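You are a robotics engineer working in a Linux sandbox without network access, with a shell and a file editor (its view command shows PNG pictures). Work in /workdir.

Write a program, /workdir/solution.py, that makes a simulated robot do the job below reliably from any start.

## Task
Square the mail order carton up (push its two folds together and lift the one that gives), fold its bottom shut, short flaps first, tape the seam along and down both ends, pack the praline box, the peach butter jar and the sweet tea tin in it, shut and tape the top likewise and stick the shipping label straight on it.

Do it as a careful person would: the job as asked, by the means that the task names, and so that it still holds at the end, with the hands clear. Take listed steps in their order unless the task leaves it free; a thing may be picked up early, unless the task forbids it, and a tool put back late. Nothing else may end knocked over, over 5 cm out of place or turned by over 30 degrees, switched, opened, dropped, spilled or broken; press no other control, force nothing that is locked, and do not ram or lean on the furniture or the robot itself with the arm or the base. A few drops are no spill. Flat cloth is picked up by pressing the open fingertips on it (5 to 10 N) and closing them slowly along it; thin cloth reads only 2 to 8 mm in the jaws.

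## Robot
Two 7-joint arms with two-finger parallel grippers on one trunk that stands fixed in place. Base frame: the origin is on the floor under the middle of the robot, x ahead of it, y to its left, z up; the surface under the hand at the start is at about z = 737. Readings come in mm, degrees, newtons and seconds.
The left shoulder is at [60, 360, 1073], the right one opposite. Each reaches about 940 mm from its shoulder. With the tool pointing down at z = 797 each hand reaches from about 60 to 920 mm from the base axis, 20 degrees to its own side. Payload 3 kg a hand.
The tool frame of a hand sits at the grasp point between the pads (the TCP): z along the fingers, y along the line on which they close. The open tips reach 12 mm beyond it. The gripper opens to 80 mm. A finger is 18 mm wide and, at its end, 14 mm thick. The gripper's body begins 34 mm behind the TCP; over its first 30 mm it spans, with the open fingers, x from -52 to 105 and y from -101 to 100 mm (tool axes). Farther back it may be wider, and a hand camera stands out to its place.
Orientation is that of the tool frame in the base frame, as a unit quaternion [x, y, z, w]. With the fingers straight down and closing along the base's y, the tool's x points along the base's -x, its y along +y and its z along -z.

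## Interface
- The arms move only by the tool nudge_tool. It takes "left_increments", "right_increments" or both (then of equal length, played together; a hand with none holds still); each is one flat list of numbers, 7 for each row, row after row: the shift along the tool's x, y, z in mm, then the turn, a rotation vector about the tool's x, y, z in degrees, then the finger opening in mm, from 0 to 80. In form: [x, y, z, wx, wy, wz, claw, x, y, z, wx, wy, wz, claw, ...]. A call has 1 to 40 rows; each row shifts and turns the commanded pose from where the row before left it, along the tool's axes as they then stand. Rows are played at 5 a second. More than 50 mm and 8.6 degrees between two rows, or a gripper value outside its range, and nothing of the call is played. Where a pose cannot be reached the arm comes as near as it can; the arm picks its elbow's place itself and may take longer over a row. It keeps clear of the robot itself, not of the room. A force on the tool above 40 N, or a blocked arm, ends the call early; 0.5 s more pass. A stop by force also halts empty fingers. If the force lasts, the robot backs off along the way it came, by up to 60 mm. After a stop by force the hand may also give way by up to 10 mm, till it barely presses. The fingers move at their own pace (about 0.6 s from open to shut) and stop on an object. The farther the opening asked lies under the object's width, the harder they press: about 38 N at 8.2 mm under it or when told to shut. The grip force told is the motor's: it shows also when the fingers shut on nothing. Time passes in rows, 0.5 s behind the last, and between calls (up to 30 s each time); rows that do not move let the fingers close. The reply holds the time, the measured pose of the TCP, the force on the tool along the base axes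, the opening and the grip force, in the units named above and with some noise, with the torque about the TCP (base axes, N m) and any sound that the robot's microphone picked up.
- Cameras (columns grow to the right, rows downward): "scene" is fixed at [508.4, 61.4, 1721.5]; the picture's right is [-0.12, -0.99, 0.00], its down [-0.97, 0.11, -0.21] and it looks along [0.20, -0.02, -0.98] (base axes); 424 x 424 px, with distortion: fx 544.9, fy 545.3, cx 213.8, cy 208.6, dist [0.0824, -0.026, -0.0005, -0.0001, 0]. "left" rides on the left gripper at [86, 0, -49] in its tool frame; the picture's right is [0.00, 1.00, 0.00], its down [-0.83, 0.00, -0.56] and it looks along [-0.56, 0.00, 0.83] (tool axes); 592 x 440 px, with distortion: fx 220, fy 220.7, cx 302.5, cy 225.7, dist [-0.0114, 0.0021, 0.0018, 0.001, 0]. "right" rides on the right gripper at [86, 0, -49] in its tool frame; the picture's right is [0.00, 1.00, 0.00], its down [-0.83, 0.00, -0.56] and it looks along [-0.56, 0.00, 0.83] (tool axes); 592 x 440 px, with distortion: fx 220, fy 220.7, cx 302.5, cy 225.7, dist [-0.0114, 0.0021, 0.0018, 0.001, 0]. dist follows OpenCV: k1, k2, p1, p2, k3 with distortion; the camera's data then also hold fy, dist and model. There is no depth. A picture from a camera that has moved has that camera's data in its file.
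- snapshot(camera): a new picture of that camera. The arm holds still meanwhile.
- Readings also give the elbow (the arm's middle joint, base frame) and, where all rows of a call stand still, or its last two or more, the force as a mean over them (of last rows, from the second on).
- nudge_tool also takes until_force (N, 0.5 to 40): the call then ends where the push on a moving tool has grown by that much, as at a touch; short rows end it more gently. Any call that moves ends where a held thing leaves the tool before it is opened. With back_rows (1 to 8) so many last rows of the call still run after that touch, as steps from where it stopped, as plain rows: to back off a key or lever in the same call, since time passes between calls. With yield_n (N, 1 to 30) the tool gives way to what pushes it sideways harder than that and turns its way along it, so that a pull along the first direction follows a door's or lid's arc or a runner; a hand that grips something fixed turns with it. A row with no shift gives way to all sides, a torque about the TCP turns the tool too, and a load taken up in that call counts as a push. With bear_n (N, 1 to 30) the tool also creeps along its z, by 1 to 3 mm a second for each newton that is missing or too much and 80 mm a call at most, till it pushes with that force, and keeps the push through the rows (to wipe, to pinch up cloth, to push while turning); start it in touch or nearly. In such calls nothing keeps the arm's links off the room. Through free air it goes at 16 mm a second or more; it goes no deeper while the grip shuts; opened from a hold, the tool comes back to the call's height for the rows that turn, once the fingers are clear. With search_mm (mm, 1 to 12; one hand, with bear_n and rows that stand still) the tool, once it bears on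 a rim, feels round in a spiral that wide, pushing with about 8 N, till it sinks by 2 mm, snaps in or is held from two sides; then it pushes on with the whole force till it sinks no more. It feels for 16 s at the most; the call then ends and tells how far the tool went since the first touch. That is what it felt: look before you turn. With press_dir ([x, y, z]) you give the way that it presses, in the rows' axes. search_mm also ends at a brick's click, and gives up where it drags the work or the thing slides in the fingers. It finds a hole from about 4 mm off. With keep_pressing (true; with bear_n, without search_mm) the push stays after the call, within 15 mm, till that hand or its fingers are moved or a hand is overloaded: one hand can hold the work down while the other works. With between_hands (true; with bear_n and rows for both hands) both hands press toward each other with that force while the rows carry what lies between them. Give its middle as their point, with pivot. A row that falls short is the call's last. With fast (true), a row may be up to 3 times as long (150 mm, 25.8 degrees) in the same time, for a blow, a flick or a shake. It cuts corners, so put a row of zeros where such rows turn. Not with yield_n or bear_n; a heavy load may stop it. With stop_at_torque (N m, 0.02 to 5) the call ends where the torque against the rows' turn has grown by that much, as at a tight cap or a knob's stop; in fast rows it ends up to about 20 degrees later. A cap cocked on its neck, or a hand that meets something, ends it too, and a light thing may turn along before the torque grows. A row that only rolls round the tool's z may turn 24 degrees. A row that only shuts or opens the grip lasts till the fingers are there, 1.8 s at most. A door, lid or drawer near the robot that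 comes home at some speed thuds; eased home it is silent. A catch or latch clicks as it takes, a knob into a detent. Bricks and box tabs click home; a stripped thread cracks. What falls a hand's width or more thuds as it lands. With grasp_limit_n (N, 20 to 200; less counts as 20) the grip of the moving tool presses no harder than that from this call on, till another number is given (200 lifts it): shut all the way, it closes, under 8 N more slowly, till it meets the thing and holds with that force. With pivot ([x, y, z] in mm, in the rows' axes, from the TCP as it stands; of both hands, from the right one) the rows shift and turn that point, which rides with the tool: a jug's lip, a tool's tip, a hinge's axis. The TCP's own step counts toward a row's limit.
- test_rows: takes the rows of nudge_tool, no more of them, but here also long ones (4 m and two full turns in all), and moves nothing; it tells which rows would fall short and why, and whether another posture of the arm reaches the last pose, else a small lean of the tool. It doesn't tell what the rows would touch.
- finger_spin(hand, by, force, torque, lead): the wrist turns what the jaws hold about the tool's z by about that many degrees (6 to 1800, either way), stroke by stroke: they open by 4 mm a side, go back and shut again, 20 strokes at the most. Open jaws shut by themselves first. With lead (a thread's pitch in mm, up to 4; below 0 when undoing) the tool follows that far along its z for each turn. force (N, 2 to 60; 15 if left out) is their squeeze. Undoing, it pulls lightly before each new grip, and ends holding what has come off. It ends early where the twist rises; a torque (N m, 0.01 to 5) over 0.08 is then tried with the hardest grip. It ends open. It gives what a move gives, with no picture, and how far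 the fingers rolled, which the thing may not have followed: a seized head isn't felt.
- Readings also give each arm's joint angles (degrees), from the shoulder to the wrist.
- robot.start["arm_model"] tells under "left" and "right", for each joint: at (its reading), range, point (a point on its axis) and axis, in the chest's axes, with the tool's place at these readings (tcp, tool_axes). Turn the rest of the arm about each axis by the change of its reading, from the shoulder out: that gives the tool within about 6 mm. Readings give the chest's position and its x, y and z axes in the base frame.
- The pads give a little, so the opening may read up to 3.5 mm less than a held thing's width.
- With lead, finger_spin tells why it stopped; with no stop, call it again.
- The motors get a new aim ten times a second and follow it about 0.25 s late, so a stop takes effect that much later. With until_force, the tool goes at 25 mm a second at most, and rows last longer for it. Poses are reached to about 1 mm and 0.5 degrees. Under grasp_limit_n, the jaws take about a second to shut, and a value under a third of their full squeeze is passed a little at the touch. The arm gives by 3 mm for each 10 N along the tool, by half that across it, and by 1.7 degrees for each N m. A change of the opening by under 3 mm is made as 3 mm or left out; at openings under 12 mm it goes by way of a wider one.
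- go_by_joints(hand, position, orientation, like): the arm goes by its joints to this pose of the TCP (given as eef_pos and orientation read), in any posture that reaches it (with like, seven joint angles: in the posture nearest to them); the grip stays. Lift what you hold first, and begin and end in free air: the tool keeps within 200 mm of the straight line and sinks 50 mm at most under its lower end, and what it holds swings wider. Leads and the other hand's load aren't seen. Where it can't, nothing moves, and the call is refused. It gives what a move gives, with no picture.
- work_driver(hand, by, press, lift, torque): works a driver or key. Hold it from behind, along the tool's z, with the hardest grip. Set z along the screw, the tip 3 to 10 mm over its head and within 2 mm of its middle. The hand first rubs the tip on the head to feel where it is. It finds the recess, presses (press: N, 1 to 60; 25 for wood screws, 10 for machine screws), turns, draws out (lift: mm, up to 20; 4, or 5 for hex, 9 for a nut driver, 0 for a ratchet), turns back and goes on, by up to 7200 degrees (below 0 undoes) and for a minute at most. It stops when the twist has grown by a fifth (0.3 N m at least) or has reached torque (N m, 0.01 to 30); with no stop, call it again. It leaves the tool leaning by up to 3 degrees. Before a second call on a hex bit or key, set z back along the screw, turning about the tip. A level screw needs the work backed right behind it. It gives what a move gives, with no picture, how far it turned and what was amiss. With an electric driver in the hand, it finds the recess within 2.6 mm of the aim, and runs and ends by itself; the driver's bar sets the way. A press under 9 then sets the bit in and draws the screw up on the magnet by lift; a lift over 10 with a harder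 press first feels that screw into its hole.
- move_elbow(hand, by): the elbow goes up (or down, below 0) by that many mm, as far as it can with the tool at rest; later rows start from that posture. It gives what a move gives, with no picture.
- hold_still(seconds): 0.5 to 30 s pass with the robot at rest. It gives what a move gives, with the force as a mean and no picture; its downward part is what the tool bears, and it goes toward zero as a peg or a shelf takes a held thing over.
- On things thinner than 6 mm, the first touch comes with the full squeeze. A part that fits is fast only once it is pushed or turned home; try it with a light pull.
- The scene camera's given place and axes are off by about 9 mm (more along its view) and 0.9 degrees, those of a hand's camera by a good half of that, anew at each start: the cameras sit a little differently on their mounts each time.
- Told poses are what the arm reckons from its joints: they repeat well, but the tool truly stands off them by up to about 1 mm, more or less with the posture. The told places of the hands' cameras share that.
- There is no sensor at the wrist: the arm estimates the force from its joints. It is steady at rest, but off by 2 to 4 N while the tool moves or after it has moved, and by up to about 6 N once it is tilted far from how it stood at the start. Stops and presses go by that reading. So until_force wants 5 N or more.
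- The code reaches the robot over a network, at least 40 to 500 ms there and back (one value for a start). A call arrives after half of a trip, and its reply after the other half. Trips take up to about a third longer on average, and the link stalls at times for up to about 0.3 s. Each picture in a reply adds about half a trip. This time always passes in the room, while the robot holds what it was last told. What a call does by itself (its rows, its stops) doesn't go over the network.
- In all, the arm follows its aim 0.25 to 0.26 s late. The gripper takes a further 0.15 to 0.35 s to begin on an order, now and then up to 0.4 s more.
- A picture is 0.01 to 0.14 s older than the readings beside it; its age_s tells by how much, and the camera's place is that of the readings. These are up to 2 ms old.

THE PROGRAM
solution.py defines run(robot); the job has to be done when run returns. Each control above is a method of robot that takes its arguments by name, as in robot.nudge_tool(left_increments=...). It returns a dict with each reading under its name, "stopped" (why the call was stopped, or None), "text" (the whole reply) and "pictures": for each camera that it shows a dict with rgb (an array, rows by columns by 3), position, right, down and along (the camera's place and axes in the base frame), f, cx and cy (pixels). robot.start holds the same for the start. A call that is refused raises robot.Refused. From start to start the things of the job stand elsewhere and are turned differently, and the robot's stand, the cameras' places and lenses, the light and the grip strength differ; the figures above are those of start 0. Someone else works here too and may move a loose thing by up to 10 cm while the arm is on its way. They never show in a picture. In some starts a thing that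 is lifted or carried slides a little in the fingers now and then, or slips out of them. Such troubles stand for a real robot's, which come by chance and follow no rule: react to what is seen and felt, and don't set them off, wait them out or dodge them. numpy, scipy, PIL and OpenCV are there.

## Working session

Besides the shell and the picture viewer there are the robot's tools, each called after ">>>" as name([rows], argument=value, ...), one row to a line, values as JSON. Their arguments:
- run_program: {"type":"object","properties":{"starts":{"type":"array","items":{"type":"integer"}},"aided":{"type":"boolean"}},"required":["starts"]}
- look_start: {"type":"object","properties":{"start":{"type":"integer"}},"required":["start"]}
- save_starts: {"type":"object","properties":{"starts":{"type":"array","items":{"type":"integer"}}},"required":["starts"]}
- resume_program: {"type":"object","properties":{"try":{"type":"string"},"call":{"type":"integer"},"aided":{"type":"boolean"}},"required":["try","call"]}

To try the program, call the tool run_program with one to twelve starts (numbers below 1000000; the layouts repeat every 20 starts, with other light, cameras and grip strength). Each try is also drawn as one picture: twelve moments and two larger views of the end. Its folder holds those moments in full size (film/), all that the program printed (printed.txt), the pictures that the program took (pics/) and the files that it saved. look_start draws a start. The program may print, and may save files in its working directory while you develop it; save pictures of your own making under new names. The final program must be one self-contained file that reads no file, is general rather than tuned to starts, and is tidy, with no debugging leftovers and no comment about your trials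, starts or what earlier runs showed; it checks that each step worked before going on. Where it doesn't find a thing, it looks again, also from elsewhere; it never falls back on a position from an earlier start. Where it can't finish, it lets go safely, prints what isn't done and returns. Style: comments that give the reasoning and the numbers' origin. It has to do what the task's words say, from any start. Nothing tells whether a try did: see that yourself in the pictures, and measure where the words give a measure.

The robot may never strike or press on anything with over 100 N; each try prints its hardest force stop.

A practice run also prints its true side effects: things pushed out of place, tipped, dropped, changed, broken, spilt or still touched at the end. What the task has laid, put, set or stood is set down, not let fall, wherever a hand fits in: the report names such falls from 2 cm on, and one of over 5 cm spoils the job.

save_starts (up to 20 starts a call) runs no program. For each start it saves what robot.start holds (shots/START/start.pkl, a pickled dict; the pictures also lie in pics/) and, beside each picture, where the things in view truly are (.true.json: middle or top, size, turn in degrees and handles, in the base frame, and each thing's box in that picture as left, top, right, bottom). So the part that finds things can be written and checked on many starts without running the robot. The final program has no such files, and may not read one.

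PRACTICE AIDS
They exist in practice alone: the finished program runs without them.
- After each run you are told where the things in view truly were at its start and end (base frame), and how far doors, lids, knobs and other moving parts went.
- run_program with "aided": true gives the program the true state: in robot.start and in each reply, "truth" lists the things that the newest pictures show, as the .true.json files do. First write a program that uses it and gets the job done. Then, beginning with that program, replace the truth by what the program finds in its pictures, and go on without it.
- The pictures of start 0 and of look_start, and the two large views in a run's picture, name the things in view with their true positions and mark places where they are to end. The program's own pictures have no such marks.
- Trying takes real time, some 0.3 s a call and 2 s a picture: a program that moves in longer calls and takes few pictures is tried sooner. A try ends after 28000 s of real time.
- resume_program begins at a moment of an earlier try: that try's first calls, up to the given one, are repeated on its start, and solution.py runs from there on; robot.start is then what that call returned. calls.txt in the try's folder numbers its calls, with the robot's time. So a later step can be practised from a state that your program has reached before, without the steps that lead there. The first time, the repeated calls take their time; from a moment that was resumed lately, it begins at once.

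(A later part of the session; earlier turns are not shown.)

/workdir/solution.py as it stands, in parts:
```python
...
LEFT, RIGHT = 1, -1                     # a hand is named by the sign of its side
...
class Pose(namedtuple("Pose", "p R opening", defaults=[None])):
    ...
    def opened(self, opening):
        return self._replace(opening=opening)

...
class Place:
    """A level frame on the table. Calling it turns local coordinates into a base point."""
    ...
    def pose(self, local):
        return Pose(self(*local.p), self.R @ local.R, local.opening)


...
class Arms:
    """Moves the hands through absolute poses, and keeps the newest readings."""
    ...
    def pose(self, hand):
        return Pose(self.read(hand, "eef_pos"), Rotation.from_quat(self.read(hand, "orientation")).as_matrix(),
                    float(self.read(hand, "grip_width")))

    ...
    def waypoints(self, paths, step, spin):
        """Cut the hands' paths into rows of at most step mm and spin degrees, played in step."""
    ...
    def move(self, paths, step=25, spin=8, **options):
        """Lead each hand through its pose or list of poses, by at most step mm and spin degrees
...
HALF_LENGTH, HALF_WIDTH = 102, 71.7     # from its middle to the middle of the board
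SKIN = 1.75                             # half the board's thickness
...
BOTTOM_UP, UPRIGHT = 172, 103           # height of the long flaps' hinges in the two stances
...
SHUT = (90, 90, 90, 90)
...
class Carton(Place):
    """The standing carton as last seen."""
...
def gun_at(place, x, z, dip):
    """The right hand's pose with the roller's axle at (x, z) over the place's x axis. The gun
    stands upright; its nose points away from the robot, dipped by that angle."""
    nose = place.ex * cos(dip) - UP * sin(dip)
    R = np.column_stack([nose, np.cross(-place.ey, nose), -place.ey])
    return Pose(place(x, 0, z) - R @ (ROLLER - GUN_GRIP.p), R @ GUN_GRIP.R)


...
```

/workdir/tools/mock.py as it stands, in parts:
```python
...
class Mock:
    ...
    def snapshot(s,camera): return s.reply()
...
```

```bash
cd /workdir && sed -n 420,900p prog/40_job.py
```

```text
        self.arms.release(LEFT, 30)
        upper = Pose(tube(-108, -2 * HALF_WIDTH * cos(tube.angle), SKIN + 2 * HALF_WIDTH), axes(tube.ex, tube.ey), 30)
        self.move({LEFT: [self.arms.aim[LEFT].backed(38), upper.backed(42)._replace(R=axes(tube.ex, UP)), upper.backed(42)],
                   RIGHT: self.parked(RIGHT).moved(-60 * spot.ey)})
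        self.move({LEFT: upper}, 15)
        if not self.arms.grip(LEFT, 30, 1.5, 6):
            raise Trouble("the carton's upper flap is not in the fingers")
        down = Pose(spot(9, HALF_WIDTH, BOTTOM_UP + 57), axes(-UP, -spot.ex), 0)
        self.move({LEFT: [upper.raised(60).opened(0), down.raised(70)]}, 20, 6)
        self.arms.wait(1)
        self.move({LEFT: down.raised(5)}, 6)
        self.move({LEFT: down}, 2)
        self.arms.release(LEFT, 20)
        self.move({LEFT: down.raised(80).opened(20)}, 20)
        self.box = Carton(spot, BOTTOM_UP)

    # ---------------------------------------------------------------------------------
    # Folding the flaps
    # ---------------------------------------------------------------------------------

    def nearer_hand(self):
        return LEFT if self.box(HALF_LENGTH, 0, 0)[1] > 0 else RIGHT

    def crease_short_flap(self, hand, which, aside, orientation):
        """Fold a short flap a little past flat by its edge; it then rests at about 50 degrees."""
        flap, start = self.box.flap(which, aside), self.box.angles[which]

        def pressing(angle):
            R = turn(self.box.ey, -np.interp(angle, [0, 50], [8, 0]) if which == FAR else 0) @ orientation
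            return tip_at(flap.by_edge(angle), R, 0, -np.sign(R[2, 0]))

        self.move({hand: [pressing(start).raised(90), pressing(start).raised(15)], -hand: self.parked(-hand)})
        self.move({hand: pressing(start)}, 4)
        self.move({hand: [pressing(a) for a in steps(start, 100, 3.5)]})
        self.arms.wait(2)
        self.move({hand: [pressing(a) for a in (80, 65, 50)] + [pressing(48).raised(25)]}, 10)
        self.move({hand: pressing(48).raised(70)})

    def fold_short_bottom_flaps(self):
        """The empty carton is too light to be pushed sideways, so its flaps are steered by their
        edges from above, or held in a pinch."""
        hand = self.nearer_hand()
        for which in (NEAR, FAR):
            if self.box.angles[which] < FOLDED:
                # The palm goes between the long flaps; the lean lifts the camera over one of them.
                self.crease_short_flap(hand, which, -hand * 28, leaning(self.box.shifted(0, 0, -hand * 8), hand, 25, camera=-1))
                self.check_short_flap(which)

    def check_short_flap(self, which):
        if self.see_box((self.box.angles | {which: 48}).values()).angles[which] < FOLDED:
            raise Trouble(f"the {which} flap does not stay folded")

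    def fold_long_bottom_flaps(self):
        box, hand = self.box, self.nearer_hand()
        other = -hand

        def pinching(angle, x=-94):
            return Pose(box.flap(other, x).point(angle, 38), axes(box.ex, box.flap(other).along(angle)))

        def on_short_flaps(y, height):
            return tip_at(box(0, hand * y, box.hinge + height), leaning(box.shifted(0, 0, -hand * 5), hand, 19, camera=-1), 80, -1)

        def on_long_flap(which, angle):
            overlap = np.interp(angle, [20, 60, 90], [5, 3, 4])
            # While the second flap still stands, the palm has to lie along it.
            R = axes(-UP, -box.ex) if which == hand else leaning(box.shifted(0, 0, -hand * 18), hand, 0, camera=-1)
            return tip_at(box.flap(which).point(angle, FLAP, SKIN * sin(angle)) - overlap * UP, R)

        def crease(which, start):
            self.move({hand: [on_long_flap(which, a) for a in steps(start, 90, 4)]})
            self.arms.wait(3)
            self.move({hand: [on_long_flap(which, a) for a in (80, 70, 60, 50)] + [on_long_flap(which, 48).raised(45)]}, 12)

        halfway = Pose(box(-180, other * 200, box.hinge + 80), axes(0.7 * box.ex - UP + 0.5 * other * box.ey, UP), 36)
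        start = box.angles[other]
        if start < FOLDED:
            # One hand holds both short flaps down until the other has rolled a long flap over
            # them, and then takes that flap over.
            self.move({other: [halfway, pinching(start, -150)], hand: on_short_flaps(-10, 130)})
            self.move({other: pinching(start), hand: on_short_flaps(-10, 60)}, 12)
            if not self.arms.grip(other, 30, 1.5, 6):
                raise Trouble("the long flap is not in the fingers")
            self.move({hand: on_short_flaps(-10, -3)}, 5)
            self.move({other: [pinching(a) for a in steps(start, 42, 5)]})
            self.move({hand: [on_short_flaps(-5, 15), on_short_flaps(5, 55), on_short_flaps(5, 90).opened(0)]}, 8)
            self.move({other: [pinching(46), pinching(50)]})
            self.move({hand: [on_long_flap(other, 49).raised(45), on_long_flap(other, 49).raised(10)]})
            self.move({hand: on_long_flap(other, 49)}, 3)
            self.arms.release(other, 12)
            self.move({other: pinching(50, -150)}, 10)
            self.move({other: [pinching(0, -190).moved(other * 70 * box.ey), halfway.moved(other * 60 * box.ey + 30 * UP).opened(80)]})
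            crease(other, 49)
        start = box.angles[hand]
        self.move({hand: on_long_flap(hand, start).raised(25)}, 20)
        self.move({hand: on_long_flap(hand, start)}, 4)
        crease(hand, start)
        self.move({hand: self.arms.aim[hand].raised(60)})
        self.check_folded()

    def check_folded(self):
        angles = self.see_box((80, 80, 46, 46)).angles
        if min(angles[LEFT], angles[RIGHT]) < FOLDED or min(angles[NEAR], angles[FAR]) < 55:
            raise Trouble("the flaps do not lie in their order")

    def spread_top(self):
        """Bend the long flaps and the near one outward, to let the palm down to the rim."""
        box = self.box

        def long_flaps(angles, lift=0):
            paths = {}
            for hand in BOTH:
                R = leaning(box, hand, 15)
                paths[hand] = [tip_at(box.flap(hand).from_inside(a, R[:, 2], -2 * FINGER_HALF * R[:, 0]), R, 30, 1).raised(lift) for a in angles]
            return paths

        start = 10 + max(0, box.angles[LEFT], box.angles[RIGHT])
        self.move(long_flaps([start], 60))
        self.move(long_flaps([start]), 20)
        self.move(long_flaps(steps(start, -120, 7)))
        self.arms.wait(3)
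        self.move(long_flaps((-90, -70, -50)), 10)
        self.move(long_flaps([-50], 90))
        box = self.see_box((0, 0, -66, -66))

        def near_flap(angle):
            point = box.flap(NEAR, -30).from_inside(angle, -UP, 28 * box.ex) + 14 * box.ex
            return tip_at(point, leaning(box, RIGHT, 28), 0, 1)

        start = box.angles[NEAR] + 12
        self.move({LEFT: [self.on_rim(25).raised(110), self.on_rim(25).raised(18)], RIGHT: [near_flap(start).raised(70), near_flap(start)]}, 25)
        self.arms.press(LEFT, self.on_rim(25), 15)
        self.move({RIGHT: [near_flap(a) for a in steps(start, -105, 6)]})
        self.arms.wait(3)
        self.move({RIGHT: [near_flap(a) for a in (-85, -63, -42)]})
        self.move({hand: self.arms.aim[hand].moved(100 * UP + hand * 40 * box.ey) for hand in BOTH})
        angles = self.see_box(SPREAD).angles
        if max(angles[NEAR], angles[LEFT], angles[RIGHT]) > -35:
            raise Trouble("the top flaps do not stay spread")

    def on_rim(self, x):
        """The left hand on the left wall's rim, to pin the carton while a flap is pushed."""
        return tip_at(self.box(x, 75, self.box.top + 7), leaning(self.box, LEFT, 13), 80, 1)

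    def fold_near_top_flap(self):
        """It is spread outward, so it is pushed up from outside while the carton is pinned."""
        box = self.box

        def near_flap(angle):
            return box.flap(NEAR, -25).from_outside(angle, leaning(box, RIGHT, np.interp(angle, [70, 95], [30, 15]), np.interp(angle, [0, 90], [20, 0])))

        start = box.angles[NEAR]
        outside = near_flap(start).moved(-35 * box.ex)
        self.arms.set_posture(RIGHT, ELBOW_OUT)
        self.move({LEFT: [self.on_rim(42).raised(110), self.on_rim(42).raised(18)], RIGHT: [outside.raised(120), outside]}, 25)
        self.arms.press(LEFT, self.on_rim(42), 14)
        self.move({RIGHT: [near_flap(a) for a in steps(start, 70, 6)]})
        self.move({LEFT: [self.on_rim(42).raised(60), self.on_rim(42).moved(130 * UP + 80 * box.ey)]})
        self.move({RIGHT: [near_flap(a) for a in (80, 90, 100, 108)]})
        self.arms.wait(3)
        self.move({RIGHT: [near_flap(a) for a in (90, 70, 50, 35)] + [near_flap(35).raised(80)]})

    def fold_short_top_flaps(self):
        if self.box.angles[NEAR] < FOLDED:
            self.fold_near_top_flap()
            self.check_short_flap(NEAR)
        if self.box.angles[FAR] < FOLDED:
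            hand = self.nearer_hand()
            self.crease_short_flap(hand, FAR, hand * 15, leaning(self.box, hand, 12))
            self.check_short_flap(FAR)

    def fold_long_top_flaps(self):
        """The right hand holds both short flaps down until the left long flap lies on them."""
        box = self.box

        def long_flap(hand, angle):
            return box.flap(hand, -hand * 55).from_outside(angle, leaning(box, hand, 35))

        on_short_flaps = tip_at(box(-5, -25, box.hinge), leaning(box, RIGHT, 25), 80, 1)
        self.move({RIGHT: [on_short_flaps.raised(130), on_short_flaps.raised(75)], LEFT: self.parked(LEFT)})
        if box.angles[RIGHT] < 0:
            self.move({RIGHT: on_short_flaps.raised(-6)}, 8)
        for hand in BOTH:
            if hand == RIGHT:
                self.move({RIGHT: on_short_flaps.raised(70)}, 20)
            start = box.angles[hand] - 20
            outside = long_flap(hand, start).moved(hand * 35 * box.ey)
            self.move({hand: [outside.raised(80), outside, long_flap(hand, start)]}, 25)
            self.move({hand: [long_flap(hand, a) for a in steps(start, 92, 6)] + [long_flap(hand, 90).raised(-6)]})
        self.arms.wait(6)
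        self.move({hand: [long_flap(hand, a) for a in (75, 60, 45, 30)] + [long_flap(hand, 30).raised(80)] for hand in BOTH})
        self.check_folded()

    # ---------------------------------------------------------------------------------
    # Taping
    # ---------------------------------------------------------------------------------

    def hold_shut(self):
        """Press both long flaps down with the left hand, a finger on each, pitched back to leave
        room for the gun. It presses in the middle, or the tape's pull would tip the carton.

        The fingers come down outside the flaps' edges, for an edge sticks to a pad and then
        drags the carton aside."""
        box = self.box
        holding = tip_at(box(-17, 0, box.top), axes(-UP * cos(38) + box.ex * sin(38), UP), None, -1)
        wide = np.clip(2 * (HALF_WIDTH + 10 - FLAP * sin(min(box.angles[LEFT], box.angles[RIGHT]))), 64, 80)
        self.move({LEFT: [Pose(box(-30, 30, box.top + 140), axes(-UP + 0.4 * box.ex - 0.2 * box.ey, box.ey), wide), holding.raised(75)]})
        self.move({LEFT: holding.raised(12)}, 6)
        holding = holding.moved(5 * box.ey)     # the right palm will pass close by the left camera
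        self.move({LEFT: holding.raised(5).opened(52)}, 2)
        self.arms.press(LEFT, holding, 10)
        box = self.see_box(SHUT, holder=LEFT)
        if not -3 < box.local(holding.p)[1] < 15:
            raise Trouble("the fingers are not astride the seam")

    def tape(self):
        self.hold_shut()
        self.take_gun()
        self.lay_tape()
        self.put_gun_back()
        self.check_tape()

    def take_gun(self):
        """Bring the gun over the carton, nose down. There the left camera shows whether its roller
        is where the grip puts it. A gun that has slid in the fingers is put back and taken anew."""
        box, holding = self.box, self.arms.aim[LEFT]
        way_in = [gun_at(box, 134, box.top + 60, 60).moved(-150 * box.ey), gun_at(box, 120, box.top + 50, 86)]
        for _ in range(5):
            self.take(self.gun, lambda: (RIGHT, GUN_GRIP), 22, 200)
            self.gun_home = self.gun_home or self.gun.place
            self.move({RIGHT: self.arms.aim[RIGHT].raised(30), LEFT: holding}, 5)
            lifted = self.arms.aim[RIGHT].raised(60)
            self.move({RIGHT: [lifted, lifted._replace(p=box(20, -290, box.top + 110)), *way_in]}, 20, 6)
            self.move({RIGHT: gun_at(box, 84, box.top + 36, 92)}, 10)
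            self.arms.wait(0.5)
            offset, support = roller_offset(self.arms.picture(LEFT), box(84, 0, box.top + 36), box.ey)
            if support > 0.35 and abs(offset).max() < 7:
                return
            self.move({RIGHT: way_in[::-1]}, 20, 6)
            self.put_gun_back()
        raise Trouble("the tape gun does not sit right in the fingers")

    def put_gun_back(self):
        home = self.gun_home.pose(GUN_GRIP).opened(0)
        self.travel(RIGHT, home, 25)
        self.put_down(RIGHT, home)
        self.gun.place = self.gun_home
        self.move({RIGHT: self.over(home).opened(80)})

    def check_tape(self):
        """One camera looks back at the far wall, the other at the near one; both see the seam."""
        box, hand = self.box, self.nearer_hand()
        beyond = Pose(box(160, hand * 15, box.top + 50), axes(-UP * cos(25) + box.ex * sin(25), heading(box.yaw + hand * 25)), 80)
        views = self.arms.look({hand: [self.watching(hand), beyond.raised(60), beyond], -hand: self.parked(-hand)})
        self.move({hand: [beyond.raised(60), self.parked(hand)]})
        views += self.arms.look({-hand: viewpoint(-hand, box(-60, 0, box.top), 150, 45, 260)})
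        self.move({-hand: self.watching(-hand)})
        bare = [part for part, support in box.tape_support(views).items() if support < 0.45]
        if bare:
            raise Trouble(f"no tape shows on the {' and the '.join(bare)}")

    def lay_tape(self):
        """Roll the tape up the far wall, along the seam and down the near wall, and cut it. It
        is heard to rip wherever it takes hold, and to snap when it is cut."""
        box, end = self.box, HALF_LENGTH + SKIN

        def gun(x, z, dip):
            return gun_at(box, x, box.top + z, dip)

        def touch_wall(side, z, dip):
            for gap in range(18, -4, -2):
                self.move({RIGHT: gun(side * (end + gap), z, dip)}, 3)
                if "rip" in self.arms.heard:
                    break
            return side * (end + gap)

        self.move({RIGHT: [gun(end + 25, 30, 86), gun(end + 24, -52, 86)]}, 10)
        far = touch_wall(1, -52, 86)
        # Sideways the gun gives about 1.4 mm a newton, so it is led well into the wall.
        self.move({RIGHT: [gun(far - into, z, dip) for into, z, dip in ((3, -50, 86), (5, -42, 85), (6, -5, 81))]}, 3)
        self.move({RIGHT: [gun(far + 6, -2, 86), gun(far + 8, 8, 88), gun(end + 8, 16, 90), gun(end - 8, 16, 94)]}, 3)
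        self.arms.press(RIGHT, gun(end - 8, 11, 94), 3)
        self.move({RIGHT: self.arms.aim[RIGHT].moved(-18 * box.ex)}, 5)
        if self.arms.pose(RIGHT).opening > self.arms.held[RIGHT] + 5:
            raise Trouble("the tape gun has caught on the carton")
        rolling = self.arms.aim[RIGHT].raised(self.arms.lag(RIGHT)[2] - 4)

        # The roller now keeps the flaps down; the left hand makes way and pins the carton at its side.
        beside = tip_at(box(-20, 58, box.top), leaning(box, LEFT, 35), 80, 1)
        astride = self.arms.aim[LEFT]
        self.move({LEFT: [astride.raised(12), astride.moved(45 * UP - 30 * box.ex), astride.moved(box.R @ [-60, 120, 70]),
                          Pose(box(-70, 130, box.top + 70), axes(-UP + 0.4 * box.ex - 0.5 * box.ey, box.ey), 80),
                          beside.raised(40), beside.raised(8)]}, 25)
        self.arms.press(LEFT, beside, 9)
        self.move({RIGHT: [rolling, rolling.moved(-176 * box.ex)]}, 5)
        self.move({RIGHT: [gun(-end - 16 * sin(a), 16 * cos(a), 94 - 0.95 * a) for a in steps(0, 90, 15)] + [gun(-end - 20, -15, 6)]}, 10, 4)
        near = touch_wall(-1, -15, 6)
        self.move({RIGHT: [gun(near + 2, -25, 6), gun(near + 2, -54, 6)]}, 4)
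        self.move({RIGHT: gun(near - 5, -54, 6)}, 3)
        # Raising the handle swings the blade, 26 mm from the roller's axle, against the tape.
        for dip, gap in ((40, 3), (50, 3), (55, 3), (60, 2), (64, 1), (68, -1), (70, -3)):
            self.move({RIGHT: gun(near - gap - max(0, 26 * cos(116 - dip) - 12), -54, dip)}, 40, 2)
            if "snap" in self.arms.heard:
                break
        self.move({RIGHT: gun(-end - 50, -58, dip)}, 4)
        self.move({RIGHT: gun(-end - 50, 60, dip)}, 20)
        self.move({RIGHT: gun(-end, 80, dip).moved(-250 * box.ey), LEFT: beside.raised(120)})

    # ---------------------------------------------------------------------------------
    # Turning the carton over, packing, labelling
    # ---------------------------------------------------------------------------------

    def turn_over(self):
        """Turn the carton over between the fingertips of both hands. The wrists have to stay
        above the table, so it goes in two quarter turns, with a new hold while it rests on its
        end wall."""
        self.check_room()
        box = self.see_box(SHUT)

        def hold(way, gap, step):
            """way: (x, z, angle) of the point between the hands; gap: from the tips to the walls."""
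            paths = {hand: [] for hand in BOTH}
            for (x, z, angle), hand in itertools.product(way, BOTH):
                tilt = 13 * cos(angle)      # lifts the wrists; from 17 degrees on the pads lose their hold
                R = turn(box.ey, angle) @ turn(box.ex, hand * tilt) @ axes(-hand * box.ey, -UP)
                paths[hand].append(tip_at(box(x, hand * (HALF_WIDTH + SKIN + gap + FINGER_HALF * abs(sin(tilt))), z), R, 40))
            self.move(paths, step)

        def carry(way, step):
            hold(way, -7, step)             # a squeeze of 13 N
            if (self.arms.lag(LEFT) - self.arms.lag(RIGHT)) @ box.ey < 6:
                raise Trouble("the carton is not between the hands")

        self.move({hand: Pose(box(-60, hand * 130, 240), leaning(box, hand, 45), 40) for hand in BOTH})
        hold([(-60, 190, 0)], 25, 40)
        hold([(-60, 152, 0)], 12, 40)
        carry([(-60, 152, 0)], 3)
        carry([(-60, 190, 0)], 12)
        carry([(a - 60, 190 + min(1.1 * a, 47), a) for a in steps(0, 75, 15)], 20)
        carry([(32, 220, 90), (32, 175, 90)], 15)
        carry([(32, 164, 90)], 3)
        hold([(32, 164, 90), (-35, 146, 90)], 6, 10)
        carry([(-35, 146, 90)], 3)
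        carry([(-35, 178, 90)] + [(0.8 * a - 107, 190, a) for a in steps(105, 180, 15)] + [(37, 103, 180)], 20)
        carry([(37, 91, 180)], 3)
        hold([(37, 91, 180)], 10, 5)
        self.move({hand: [Pose(box(0, hand * 130, 150), axes(-UP - 3 * hand * box.ey, UP), 30),
                          Pose(box(0, hand * 150, 260), axes(-UP - 0.7 * hand * box.ey, -box.ex))] for hand in BOTH})
        self.box = Carton(box, UPRIGHT)

    def packing_pose(self, good, hand):
        box = self.box
        if good is self.praline:
            return Pose(box(36, 0, 68), axes(-UP, -box.ex))
        side = LEFT if good is self.tin else RIGHT
        height = FLOOR + (good.size[2] - 4) * cos(13) + 26 * sin(13)
        return Pose(box(-43, side * 33, height), axes(-UP * cos(13) - box.ex * sin(13), hand * box.ey))

    def pack_good(self, good):
        def carrying(hand, grasp):
            return rolling_over(hand, good.place.pose(grasp).opened(0).raised(160), self.packing_pose(good, hand).raised(155))

        def choose():
            for hand, grasp in self.good_grasps(good, good.place, True):
                if self.can_fetch(hand, good.place.pose(grasp), carrying(hand, grasp)):
                    return hand, grasp
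            raise Trouble(f"the {good.name} is out of reach")

        hand, grasp = self.take(good, choose, 47, 20)
        end = self.packing_pose(good, hand)
        self.move({hand: [self.arms.aim[hand].raised(40), *carrying(hand, grasp)], -hand: self.parked(-hand)})
        self.put_down(hand, end.raised(1), leeway=18)
        for pose in (end.raised(170).opened(80), viewpoint(hand, end.p, 130, 5, 280)):
            place, support = good.shape.find(self.arms.look({hand: pose}), self.table_z + FLOOR, Place(end.p, self.box.yaw))
            # The walls hide a part of its outline, so less support will do than on the table.
            if support > 0.6 * good.least_support and self.box.contains(place):
                self.on_table.remove(good)
                self.see_box()
                return
        raise Trouble(f"the {good.name} does not show in the carton")

    def pack(self):
        for good in self.goods:
            if good in self.on_table:
                self.pack_good(good)

    def see_label(self):
        for _ in range(4):
            before = self.label.place
            views = self.arms.look({LEFT: [self.parked(LEFT), viewpoint(LEFT, before(-20, 0, 75), 150, 50, 230)]})
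            if not self.spot_thing(self.label, views, before):
                self.seek(self.label)
            elif before.distance(self.label.place) < 8:
                return
        raise Trouble("the label cannot be made out on its feeder")

    def peeling(self):
        """The poses before the label, pinching its free end (which has no glue), and with the
        label drawn up and back off the feeder."""
        place = self.label.place
        pinch = Pose(place(-44.5, 0, 92), axes(place.ex * cos(35) - UP * sin(35), place.ey), 40)
        return pinch.moved(-40 * place.ex - 7 * UP), pinch, pinch.moved(58 * UP - 89 * place.ex).opened(0)

    def make_way_to_label(self):
        """The hand comes at the label low down. If the parcel is in its way, push it along the
        table's edge with two spread fingers, which keep it from turning."""
        before, pinch, peeled = self.peeling()
        swept = np.vstack([hand_points(pose) for pose in (before, pinch, pinch.toward(peeled, 0.5), peeled)])
        for _ in range(3):
            box = self.see_box(SHUT)
            parcel = standing(2 * HALF_LENGTH, 2 * HALF_WIDTH, box.top)
            if parcel.gap(box.local(swept)) > 10:
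                return
            shift = next(s for s in itertools.count(0, 5) if parcel.gap(box.local(swept + s * self.edge.ey)) > 22)
            beside = tip_at(box(0, HALF_WIDTH + 12, 64), leaning(box, LEFT, 15), 80, -1)
            self.move({LEFT: [beside.raised(120), beside.raised(55)], RIGHT: self.parked(RIGHT)})
            self.move({LEFT: [beside, beside.moved(-(shift + 10) * self.edge.ey)]}, 5)
            self.box = Carton(Place(box.origin - shift * self.edge.ey, box.yaw), UPRIGHT, SHUT)
            self.move({LEFT: self.arms.aim[LEFT].moved(20 * box.ey + 120 * UP)}, 15)
        raise Trouble("the parcel stays in the way to the label")

    def peel_label(self):
        before, pinch, peeled = self.peeling()
        self.arms.set_posture(LEFT, ELBOW_OUT)
        self.move({LEFT: before.raised(100)})
        self.move({LEFT: before}, 10)
        # The closing fingers tilt the label's end up, so the hand rises with it.
        self.move({LEFT: [pinch.raised(-below).opened(12 + 4 * below) for below in range(7, -1, -1)]}, 5)
        if not self.arms.grip(LEFT, 200, -1, 2):
            raise Trouble("the fingers do not shut on the label")
        self.move({LEFT: peeled}, 4)

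    def label_skew(self):
        """Paper is too thin to be felt in the fingers, so the right camera checks that it hangs
        there, and at what angle."""
        tool = self.arms.pose(LEFT)

        def hanging(x):
            return HANGING_LABEL.posed(tool.p + tool.R @ [x[0], 0, x[1]], tool.R @ turn([0, 1, 0], x[2]) @ turn([1, 0, 0], x[3]))

        for azimuth in (75, 95):
            views = self.arms.look({RIGHT: viewpoint(RIGHT, tool.backed(-60).p, azimuth, 60, 260)})
            x, support = max((refine(views, hanging, [0, 0, skew, droop], [2, 2, 2, 3]) for skew in (-10, 0, 10) for droop in (0, 10)),
                             key=lambda fit: fit[1])
            if support > 0.35:
                return x[2]
        raise Trouble("the label is not in the fingers")

    def stick_label(self):
        """Set the label's far end on the carton, swing the rest down about it and dab it fast.
        As on the instruction sheet it lies lengthwise beside the seam."""
        self.see_label()
        self.make_way_to_label()
        self.see_label()
        self.peel_label()
        box = self.box
        middle = Place(box(0, -33, box.top), box.yaw)

        def laying(angle, skew=0):
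            # The first 28 mm of the label follow the fingers, the other 78 mm lean on its far end.
            R = axes(box.ex * cos(50) - UP * sin(50), box.ey) @ turn([0, 1, 0], -skew)
            return Pose(middle(55 - 78 * cos(angle) - 28 * cos(50), 0, 78 * sin(angle) + 28 * sin(50)), R)

        def dabbing(x):
            return tip_at(middle(x, 0, -4), leaning(box, RIGHT, 0))     # 7 N

        aside = self.parked(RIGHT).moved(-80 * box.ey)
        self.move({LEFT: [self.arms.aim[LEFT].raised(90), laying(59).raised(27)], RIGHT: aside}, 20)
        skew = self.label_skew()
        skew = skew if abs(skew) > 6 else 0                             # the picture tells it to 3 degrees
        self.move({LEFT: laying(59, skew).raised(27), RIGHT: aside})
        self.move({LEFT: laying(59, skew)}, 5)
        self.move({LEFT: [laying(a, skew) for a in steps(59, 1, 5)]})
        self.arms.release(LEFT, 14)
        self.move({LEFT: laying(1, skew).backed(25)}, 3)
        self.move({LEFT: [self.arms.aim[LEFT].raised(100), self.arms.aim[LEFT].moved(200 * UP + 250 * box.ey), self.parked(LEFT)]})
        self.move({RIGHT: [dabbing(39).raised(70), dabbing(39).raised(20)]})
        self.move({RIGHT: [dabbing(x).raised(h) for x in (39, 13, -13, -39) for h in (16, 4, 0, 0, 0, 16)]}, 9)
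        self.move({RIGHT: dabbing(-39).raised(100)})

    def check_label(self):
        box = self.see_box()
```

```bash
cd /workdir && sed -n '900,$p' prog/40_job.py; cat prog/90_run.py; ls runs/062_start113; tail -5 runs/062_start113/printed.txt
```

```text
        box = self.see_box()
        views = [self.arms.picture(hand) for hand in BOTH]
        top = Place(box(0, 0, box.top), box.yaw)
        place, support = STUCK_LABEL.find(views, top.origin[2], top)
        paper = place.origin + patch(-45, 45, -28, 28, 0) @ place.R.T
        if support < 0.4 or max(view.sample(view.tint(grey), paper).mean() for view in views) < 0.5:
            raise Trouble("the label does not show on the carton")
        if abs(wrap(place.yaw - box.yaw, 180)) > 5:
            raise Trouble("the label is crooked")


STEPS = (("find the things", Job.survey),
         ("make room for the carton", Job.make_room),
         ("open the carton", Job.open_carton),
         ("square it up", Job.square_carton),
         ("stand it up", Job.stand_carton_up),
         ("see it stand bottom up", Job.see_box),
         ("fold the short bottom flaps", Job.fold_short_bottom_flaps),
         ("fold the long bottom flaps", Job.fold_long_bottom_flaps),
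         ("tape the bottom", Job.tape),
         ("turn the carton over", Job.turn_over),
         ("see it stand upright", Job.see_box),
         ("spread the top flaps", Job.spread_top),
         ("pack the goods", Job.pack),
         ("fold the short top flaps", Job.fold_short_top_flaps),
         ("fold the long top flaps", Job.fold_long_top_flaps),
         ("tape the top", Job.tape),
         ("stick the label on", Job.stick_label),
         ("see the label sit straight", Job.check_label))
ATTEMPTS = 4


def attempt(job, task, step, mishaps):
    """Do a step; after a mishap, take stock and do it again. Tells whether it got done."""
    for count in range(ATTEMPTS):
        try:
            if count:
                job.recover()
            step(job)
            return True
        except mishaps as mishap:
            print(f"Trying to {task}: {mishap}.")
    return False


def run(robot):
    job, mishaps = Job(robot), (Trouble, robot.Refused)
    for index, (task, step) in enumerate(STEPS):
        if not attempt(job, task, step, mishaps):
            print("Not done:", "; ".join(task for task, _ in STEPS[index:]))
            try:
                job.back_off()
            except mishaps as mishap:
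                print(f"The hands could not be drawn clear: {mishap}.")
            return
    print("The parcel is packed, taped and labelled.")
calls.txt
dev.pkl
film
film.png
log.txt
pics
printed.txt
solution.py
Trying to tape the bottom: it has slipped out of the right hand.
Trying to tape the bottom: the tape gun cannot be found.
Trying to tape the bottom: the tape gun cannot be found.
Trying to tape the bottom: the tape gun cannot be found.
```

```bash
cd /workdir && ls runs/062_start113/film; sed -n 196,206p runs/062_start113/calls.txt | cut -c1-400; cat tools/inhand.py | head -50; grep -h "slipped" runs/*/log.txt | wc -l; grep "slipped" runs/*/log.txt | cut -c1-200
```

```text
00_0s.png
01_41s.png
02_65s.png
03_90s.png
04_117s.png
05_148s.png
06_179s.png
07_231s.png
08_291s.png
09_366s.png
10_456s.png
11_542s.png
196 402.3 s nudge_tool
197 403.4 s nudge_tool
198 404.7 s nudge_tool
199 405.8 s hold_still
200 406.0 s snapshot
201 409.1 s nudge_tool
202 410.8 s nudge_tool
203 412.7 s nudge_tool
204 414.1 s nudge_tool
205 415.8 s nudge_tool
206 415.9 s test_rows
import sys,pickle,numpy as np,glob
from scipy.spatial.transform import Rotation as Ro
np.set_printoptions(precision=1,suppress=True)
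for d in sorted(glob.glob(f'/workdir/runs/{sys.argv[1]}_*')):
    H=pickle.load(open(d+'/dev.pkl','rb'))['hist']; o=[]; last=None
    for n,w,name,r in H:
        t=next((t for t in r.get('truth',[]) if 'gun' in t['name']),None)
        if 'right_grip_width' in r and not(18<r['right_grip_width']<26 and r['right_grip_force']>10): last=None; continue
        if t and 'right_eef_pos' in r:
            c=(np.array(t['centre'])-r['right_eef_pos'])@Ro.from_quat(r['right_orientation']).as_matrix()
            if last is None or np.linalg.norm(c-last)>2: o.append(('| ' if last is None else '')+f"{n}:{np.int_(np.round(c)).tolist()}"); last=c
    print(d[-7:],' '.join(o).replace(', ',','),'F',max(r.get('right_grip_force',0) for *_,r in H))
7
runs/059_start89/log.txt:== TROUBLE Slipped('it has slipped out of the left hand') ['pack:1628', 'pack_good:1612', 'move:265', 'call:235']
runs/059_start92/log.txt:== TROUBLE Slipped('it has slipped out of the right hand') ['tape:1485', 'lay_tape:1539', 'move:265', 'call:235']
runs/059_start96/log.txt:== TROUBLE Slipped('it has slipped out of the left hand') ['make_room:1102', 'clear_spot:1131', 'set_aside:1174', 'move:265', 'call:235']
runs/059_start96/log.txt:== TROUBLE Slipped('it has slipped out of the right hand') ['tape:1485', 'lay_tape:1539', 'move:265', 'call:235']
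runs/060_start92/log.txt:== TROUBLE Slipped('it has slipped out of the left hand') ['pack:1694', 'pack_good:1680', 'move:285', 'call:255']
runs/060_start96/log.txt:== TROUBLE Slipped('it has slipped out of the left hand') ['make_room:1147', 'clear_spot:1176', 'set_aside:1219', 'move:285', 'call:255']
runs/062_start113/log.txt:== TROUBLE Trouble('it has slipped out of the right hand') ['tape:1540', 'lay_tape:1598', 'move:288', 'call:258']
```

```bash
cd /workdir && cat tools/build.py; cat prog/35_things.py | sed -n 1,140p
```

```text
"""build.py [final] [last=N] [cheat=1] [resume=RUN:STAGE]"""
import sys,glob,pickle,zlib,base64
A=dict(a.split('=') if '=' in a else (a,1) for a in sys.argv[1:])
src=''.join(open(f).read() for f in sorted(glob.glob('/workdir/prog/[0-9]*.py')))
if 'final' not in A:
    R=None
    if 'resume' in A:
        run,st=A['resume'].split(':'); s=pickle.load(open(f'/workdir/runs/{run}/dev.pkl','rb'))['stages'][int(st)]; print('resume',run,'call',s[1]); R=base64.b64encode(zlib.compress(pickle.dumps(s))).decode()
    src+=open('/workdir/prog/dev.py').read()+f"MOCK=None; LAST={A.get('last',99)}; CHEAT={A.get('cheat',0)}; RESUME={R!r}\n"
    if 'extra' in A: src+=open(A['extra']).read()
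open('/workdir/solution.py','w').write(src)


# ======================================================================================
# The things of the job (sizes as measured in calibrated pictures)
# ======================================================================================

def patch(x0, x1, y0, y1, z):
    return table_grid(steps(x0, x1, 5), steps(y0, y1, 5), z).reshape(-1, 3)


def standing(length, width, height):
    return block((-length / 2, length / 2), (-width / 2, width / 2), (0, height))


class Thing:
    """Something on the table: how it looks, the room it takes, and where it was last seen."""

    def __init__(self, name, shape, bodies, least_support):
        self.name, self.shape, self.bodies, self.least_support = name, shape, bodies, least_support
        self.size = 2 * bodies[0].half
        self.place = None

    def solids(self, place=None):
        place = place or self.place
        return [body.posed(place.origin, place.R) for body in self.bodies]


def praline_box():
    body = standing(95, 50, 40)
    shape = Shape([rectangle(-47.5, 47.5, -25, 25, 40)], np.arange(0, 180, 4.5),
                  [(green, patch(-40, 40, -18, 18, 35))], figure(body.edges(), [body]))
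    return Thing("praline box", shape, [body], 0.35)


def tea_tin():
    can, lid = standing(47.2, 47.2, 58), block((-24.7, 24.7), (-24.7, 24.7), (58, 65))
    shape = Shape([rectangle(-24.7, 24.7, -24.7, 24.7, 65)], np.arange(0, 90, 4.5),
                  [(red, patch(-20, 20, -20, 20, 15)), (gold, patch(-20, 20, -20, 20, 65))],
                  figure(can.edges() + lid.edges(), [can, lid]))
    return Thing("sweet tea tin", shape, [standing(51, 51, 67)], 0.3)


def butter_jar():
    shape = Shape([circle(0, 0, 65, 21.5)], [0], [(gold, patch(-14, 14, -14, 14, 65))])
    return Thing("peach butter jar", shape, [standing(50, 50, 66)], 0.4)


def tape_gun():
    """It lies on its side: x runs from the handle over the roll to the roller."""
    shape = Shape([circle(37.3, 9.1, 53.6, 53.8), circle(37.3, 9.1, 53.6, 37.5), circle(142.3, -50.8, 54.8, 11.8),
                   rectangle(-150, -24, -27, -7, 45)], np.arange(-90, 91, 2),
                  [(red, patch(-145, -30, -24, -10, 40)), (red, patch(15, 60, -14, 32, 53))])
    return Thing("tape gun", shape, [block((-17, 91), (-45, 63), (0, 58)), block((-153, -17), (-28, -6), (0, 47)),
                                     block((91, 155), (-63, -20), (0, 58))], 0.4)


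def roller_offset(view, middle, across):
    """How far the gun's roller (24 mm thick, 52 mm wide) shows aside of and above this point,
    and the support of that fit. Its outline is its two rims and its lower side."""
    ray = unit(middle - view.position)
    below = unit(np.cross(across, ray))
    arc = [12 * (below * cos(a) - ray * sin(a)) for a in steps(5, 110, 7)]
    points, tangents, _ = figure([[p + 26 * across for p in arc[::-1]] + [p - 26 * across for p in arc]], spacing=3)
    offsets = np.array(list(itertools.product(steps(-12, 30, 0.5), steps(-24, 12, 0.5))))
    support = view.support(middle + (offsets @ [across, UP])[:, None] + points, tangents, narrow=True).mean(1)
    return offsets[support.argmax()], support.max()


def label_on_feeder():
    """x runs along the label, from its free end into the feeder."""
    shape = Shape([rectangle(-52, 52, -34, 34, 75), [(-20, -59, 74), (87, -59, 74), (87, 59, 74), (-20, 59, 74)]],
                  np.arange(-75, 76, 3), [(grey, patch(-45, 45, -28, 28, 75))])
    return Thing("shipping label", shape, [block((-29, 90), (-60, 60), (0, 75)), block((-53, -29), (-34, 34), (66, 76))], 0.4)


HANGING_LABEL = figure([[(-34, 0, 15), (-34, 0, 104), (34, 0, 104), (34, 0, 15)]])      # in the tool frame
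STUCK_LABEL = Shape([rectangle(-52, 52, -34, 34, 0)], np.arange(-90, 90, 3), [(grey, patch(-45, 45, -28, 28, 0))])

# The flat carton: x runs along its folds, away from the robot. The slots between its flaps are
# its clearest marks and count twice.
FLAT_CARTON = Shape([[(-120, 170, 8), (120, 170, 8), (120, 30, 13), (120, -170, 11),
                      (-120, -170, 11), (-120, 30, 13), (-120, 170, 8)]]
                    + 2 * [[(s * 52, y, 12), (s * 120, y, 12)] for s in BOTH for y in (28, 32)], np.arange(-45, 46))

# The table's front edge: wood behind it, none before it.
TABLE_EDGE = Shape([[(0, -300, 0), (0, 300, 0)]], np.arange(-16, 16.1, 0.8),
                   [(wood, patch(8, 18, -300, 300, 0)), (lambda *hsv: ~wood(*hsv), patch(-25, -15, -300, 300, 0))])


# ======================================================================================
# The opened carton. Standing, its x runs along the seam, away from the robot.
# ======================================================================================

HALF_LENGTH, HALF_WIDTH = 102, 71.7     # from its middle to the middle of the board
SKIN = 1.75                             # half the board's thickness
FLOOR = 4 * SKIN                        # two layers of flaps
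FLAP = 70
BOTTOM_UP, UPRIGHT = 172, 103           # height of the long flaps' hinges in the two stances
NEAR, FAR = "near", "far"               # the short flaps; the long ones are LEFT and RIGHT
FLAPS = (NEAR, FAR, LEFT, RIGHT)        # their angles: 0 upright, 90 shut, below 0 spread
FOLDED = 28                             # a flap that was pressed shut springs back to 40 or 50
SHUT = (90, 90, 90, 90)
SPREAD = (-55, 0, -66, -66)             # how they rest while the carton is packed


@functools.cache
def board(half_width, height, hinged):
    """A panel that stands on its y axis and faces x; a flap shows no edge at its hinge."""
    rim = [(-half_width, 0), (-half_width, height), (half_width, height), (half_width, 0)]
    lines = [[(x, y, z) for y, z in rim + ([] if hinged else rim[:1])] for x in (-SKIN, SKIN)]
    return figure(lines, [block((-SKIN, SKIN), (-half_width, half_width), (0, height))], 7)


def carton_parts(hinge, corner, angles=None):
    """The figures of the four walls and, with angles, of the four upper flaps, about the
    carton's middle. corner is the angle between its walls: 90 when it is square."""
    across = HALF_WIDTH * heading(corner)
    sides = [(s * HALF_LENGTH * heading(0), corner - 90 * s, HALF_WIDTH, hinge - 2 * SKIN) for s in (-1, 1)]
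    sides += [(s * across, 90 * s, HALF_LENGTH, hinge) for s in BOTH]
    walls, flaps = [], []
    for i, (middle, facing, half_width, height) in enumerate(sides):
        R = Place(middle, facing).R
        walls.append(board(half_width + SKIN, hinge if angles is None else height, False).posed(middle, R))
        if angles is not None:
            c, s = cos(angles[i]), sin(angles[i])
            flaps.append(board(half_width - 3, FLAP, True).posed(middle + height * UP, R @ [[c, 0, -s], [0, 1, 0], [s, 0, c]]))
    return walls + flaps


class Flap:
    """Where the fingers have to be to work a flap."""

    def __init__(self, hinge, out):
        self.hinge, self.out = hinge, out

    def along(self, angle):
        return UP * cos(angle) - self.out * sin(angle)

    def face(self, angle):
        return self.out * cos(angle) + UP * sin(angle)
```

```bash
cd /workdir && cp solution.py tmp/sol_dev_062.py && cat prog/dev.py | head -120
```

```text
# ---------------------------------------------------------------- development only
import pickle, traceback, base64, zlib, time
SGN=1; LOG=open('log.txt','w')
def log(*a):
    print(*[np.round(x,1).tolist() if isinstance(x,(np.ndarray,float)) else x for x in a],file=LOG,flush=True)
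class Spy:
    def __init__(s,robot,n):
        s.r=robot; s.start=robot.start; s.Refused=robot.Refused; s.n=n; s.truth={}; s.hist=[]; s.job=None; s.last={}; s.npic=0; s.take(robot.start)
    def take(s,r):
        s.now={t['name'].replace('mail order carton ','').replace('mail order ',''):t for t in r.get('truth',[])}; s.truth.update(s.now)
    def state(s):
        T=s.now; g=lambda k:('%.0f'%T[k]['now'] if k in T else '?')
        if not T: return ''
        o='w%s'%g('left wall')
        for e in('bottom','top'): o+=' %s[%s]'%(e[0],' '.join(g(f'{w} {e} flap') for w in('left','right','front','back')))
        if 'inside' in T: o+=' in%s y%.0f'%(np.int_(T['inside']['top']).tolist(),T['inside']['yaw'])
        return o
    def events(s,r,where):
        # in-hand slides and things that move by themselves
        if 'left_eef_pos' not in r: return
        for k,t in s.now.items():
            if not any(x in k for x in('praline','jar','tin','gun','feeder','shipping')): continue
            c=np.array(t['centre']); key=k,0
            for h in BOTH:
                n=NAME[h]; p=np.array(r[n+'_eef_pos'])
                if r[n+'_grip_force']>8 and np.linalg.norm(c-p)<70: c=(c-p)@Rotation.from_quat(r[n+'_orientation']).as_matrix(); key=k,h; break
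            old=s.last.get(k)
            if old and old[0]==key:
                if np.linalg.norm(c-old[1])<(4 if 'ship' not in k else 30): continue
                log('!!',s.n,where,k,'in hand' if key[1] else 'moved',c-old[1],'tilt',t.get('tilt'))
            s.last[k]=key,c
    def __getattr__(s,name):
        def f(**k):
            r=getattr(s.r,name)(**k); s.n+=1; s.take(r)
            st=[x for x in traceback.extract_stack()[:-1] if hasattr(Job,x.name)]
            where=f'{st[-1].name}:{st[-1].lineno}' if st else ''
            if name=='snapshot': s.npic+=1
            elif name=='test_rows':
                if any('fall short' in x for x in r): log(f'#{s.n}',where,r['text'][:200])
            else:
                o=f"#{s.n} {where} {name[:2]} t{r['time_s']:.0f} "
                for h in BOTH:
                    n=NAME[h]; o+=f"{n[0]}{np.int_(np.round(np.array(r[n+'_eef_pos'])-s.job.arms.aim[h].p)).tolist()}F{np.int_(np.round(r[n+'_contact_force'])).tolist()}w{r[n+'_grip_width']:.0f} "
                ex={k[:28]:str(v)[:110] for k,v in r.items() if not(k.startswith(('left_','right_','chest','stopped in')) or 'joints allow' in k or k in('stops so far','text','time_s','truth','pictures','arm_model')) and v}
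                log((o+s.state()).replace(', ',','),ex or '')
            s.events(r,where)
            s.hist.append((s.n,where,name,{k:v for k,v in r.items() if k!='pictures'}))
            return r
        return f
def run(robot):
    first,n0,state=pickle.loads(zlib.decompress(base64.b64decode(RESUME))) if RESUME else (0,0,None)
    spy=Spy(robot,n0); job=spy.job=Job(spy); shots=[]; fits=[]; stages={}
    def pk(p): return None if p is None else (type(p).__name__,{k:v for k,v in vars(p).items()})
    def unpk(d):
        if d is None: return None
        p=object.__new__(globals()[d[0]]); vars(p).update(d[1]); return p
    things=('praline','jar','tin','gun','label'); places=('flat','edge','spot','tube','box','gun_home')
    if state:
        job.table_z=state['z']; job.arms.mounts=state['mounts']
        job.bare=state.get('bare')
        for k in places: setattr(job,k,unpk(state.get(k)))
        for k in things: getattr(job,k).place=unpk(state[k])
        job.on_table=[getattr(job,k) for k in state['on']]
    pic=Arms.picture
    def picture(s,hand):
        v=pic(s,hand); v.index=len(shots)
        if not MOCK: shots.append(dict(hand=hand,tool=tuple(v.tool),mount=s.mounts[hand],call=spy.n,truth=spy.now,pic=dict(position=v.told_position,right=v.told_axes[:,0],down=v.told_axes[:,1],along=v.told_axes[:,2],f=v.focal[0],fy=v.focal[1],cx=v.middle[0],cy=v.middle[1],dist=v.dist)))
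        return v
    Arms.picture=picture
    def truth_of(views):
        T={}
        for v in views: T.update(shots[v.index]['truth'])
        return T
    def wrapfit(cls,name):
        old=getattr(cls,name)
        def f(s,views,*a,**k):
            t=time.time(); p,sup=old(s,views,*a,**k); T=truth_of(views); o=''
            if cls is Carton:
                o=f"c{p.corner:.0f} {[round(x) for x in p.angles.values()]}"
                if 'inside' in T:
                    w=next((T[k]['now'] for k in('left wall','right wall') if k in T),90); mid=np.array(T['inside']['top'])+np.sign(cos(T['inside']['yaw']))*SGN*71.7*cos(w)*p.ex; e=p.local(mid)[:2]; o+=f" err{np.round(e,1).tolist()} {wrap(T['inside']['yaw']-p.yaw,180):.1f}"
                    spy.now=T; o+=' '+spy.state()
                    if CHEAT and (np.linalg.norm(e)>4 or sup<.25):
                        p=Carton(Place([*mid[:2],p.origin[2]],wrap(T['inside']['yaw'],180)),s.hinge,s.angles.values()); o+=f' CHEAT s{sup:.2f}'; sup=1
            elif cls is Tube:
                o=f"a{p.angle:.1f}"
                if 'carton' in T: o+=f" err{np.round(p.local(np.array(T['carton']['centre']))[:2],1).tolist()} {wrap(T['carton']['yaw']+90-p.yaw):.1f} wall {T.get('left wall',T.get('right wall',{})).get('now')}"
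            nm=cls.__name__ if cls is not Shape else next((k for k in things if getattr(job,k).shape is s),'shape')
            if nm in things:
                t_=next((v for k_,v in T.items() if getattr(job,nm).name in k_),None)
                if t_: o=f"err{np.round(p.local(np.array(t_['centre']))[:2],1).tolist()} {wrap(t_['yaw']-p.yaw,90):.1f} tilt{t_['tilt']}"
            log('  FIT',nm,[v.index for v in views],p.origin,float(p.yaw),f's{sup:.2f}',o,f'{time.time()-t:.1f}s')
            fits.append(dict(kind=nm,views=[v.index for v in views],guess=pk(s) if cls is not Shape else None,args=[pk(x) if isinstance(x,Place) else x for x in a],got=pk(p),sup=sup,stage=stage))
            return p,sup
        setattr(cls,name,f)
    ts=Carton.tape_support
    def tape_support(s,views):
        r={'m':1} if MOCK else ts(s,views); log('  TAPE',[v.index for v in views],[round(float(x),2) for x in r.values()]); return r
    Carton.tape_support=tape_support
    ro=roller_offset
    def ro2(v,m,a):
        r=ro(v,m,a); log('  ROLLER',v.index,r[0],f's{r[1]:.2f}'); return r
    globals()['roller_offset']=ro2
    if MOCK: MOCK(globals(),job)
    else: wrapfit(Carton,'fitted'); wrapfit(Tube,'fitted'); wrapfit(Shape,'find')
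    def save(key):
        stages[key]=(stage,spy.n,dict(z=job.table_z,bare=job.bare,mounts=job.arms.mounts,on=[k for k in things if getattr(job,k) in job.on_table],**{k:pk(getattr(job,k)) for k in places},**{k:pk(getattr(job,k).place) for k in things}))
        pickle.dump(dict(stages=stages),open('dev.pkl','wb'))
    def tb(e): return [f'{x.name}:{x.lineno}' for x in traceback.extract_tb(e.__traceback__)][1:]
    def spied(f):
        def g(job):
            try: f(job)
            except (Trouble,robot.Refused) as e:
                log('== TROUBLE',repr(e)[:120],tb(e))
                if 100+stage not in stages: save(100+stage)
                if MOCK: raise RuntimeError
                raise
        return g
```

```bash
cd /workdir && cat prog/[0-9]*.py > solution.py && cat >> solution.py <<'EOF'

def run(robot):
    arms=Arms(robot); arms.aim[RIGHT]=arms.aim[RIGHT].opened(0); arms.aim[LEFT]=arms.aim[LEFT].opened(52)
    box=Carton(Place([672.3,21.4,734.0],-9.2),BOTTOM_UP,SHUT); end=HALF_LENGTH+SKIN
    way=arms.waypoints({RIGHT:[gun_at(box,end+25,box.top+30,86),gun_at(box,end+24,box.top-52,86)]},10,8)[RIGHT]
    for i,p in enumerate(way):
        try: arms.move({RIGHT:p},10)
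        except Trouble as e: print(e)
        r=arms.reply; t=next((t for t in r.get('truth',[]) if 'gun' in t['name']),None)
        q=arms.pose(RIGHT)
        print(i,r['time_s'],np.round(r['right_contact_force']),np.round(r['right_ft_torque'],2),r['right_grip_width'],r['right_grip_force'],t and np.round((np.array(t['centre'])-q.p)@q.R,1),r.get('heard'),r['stopped'])
        if i in(6,9): robot.snapshot(camera='scene')
EOF
```

```text
(no output)
```

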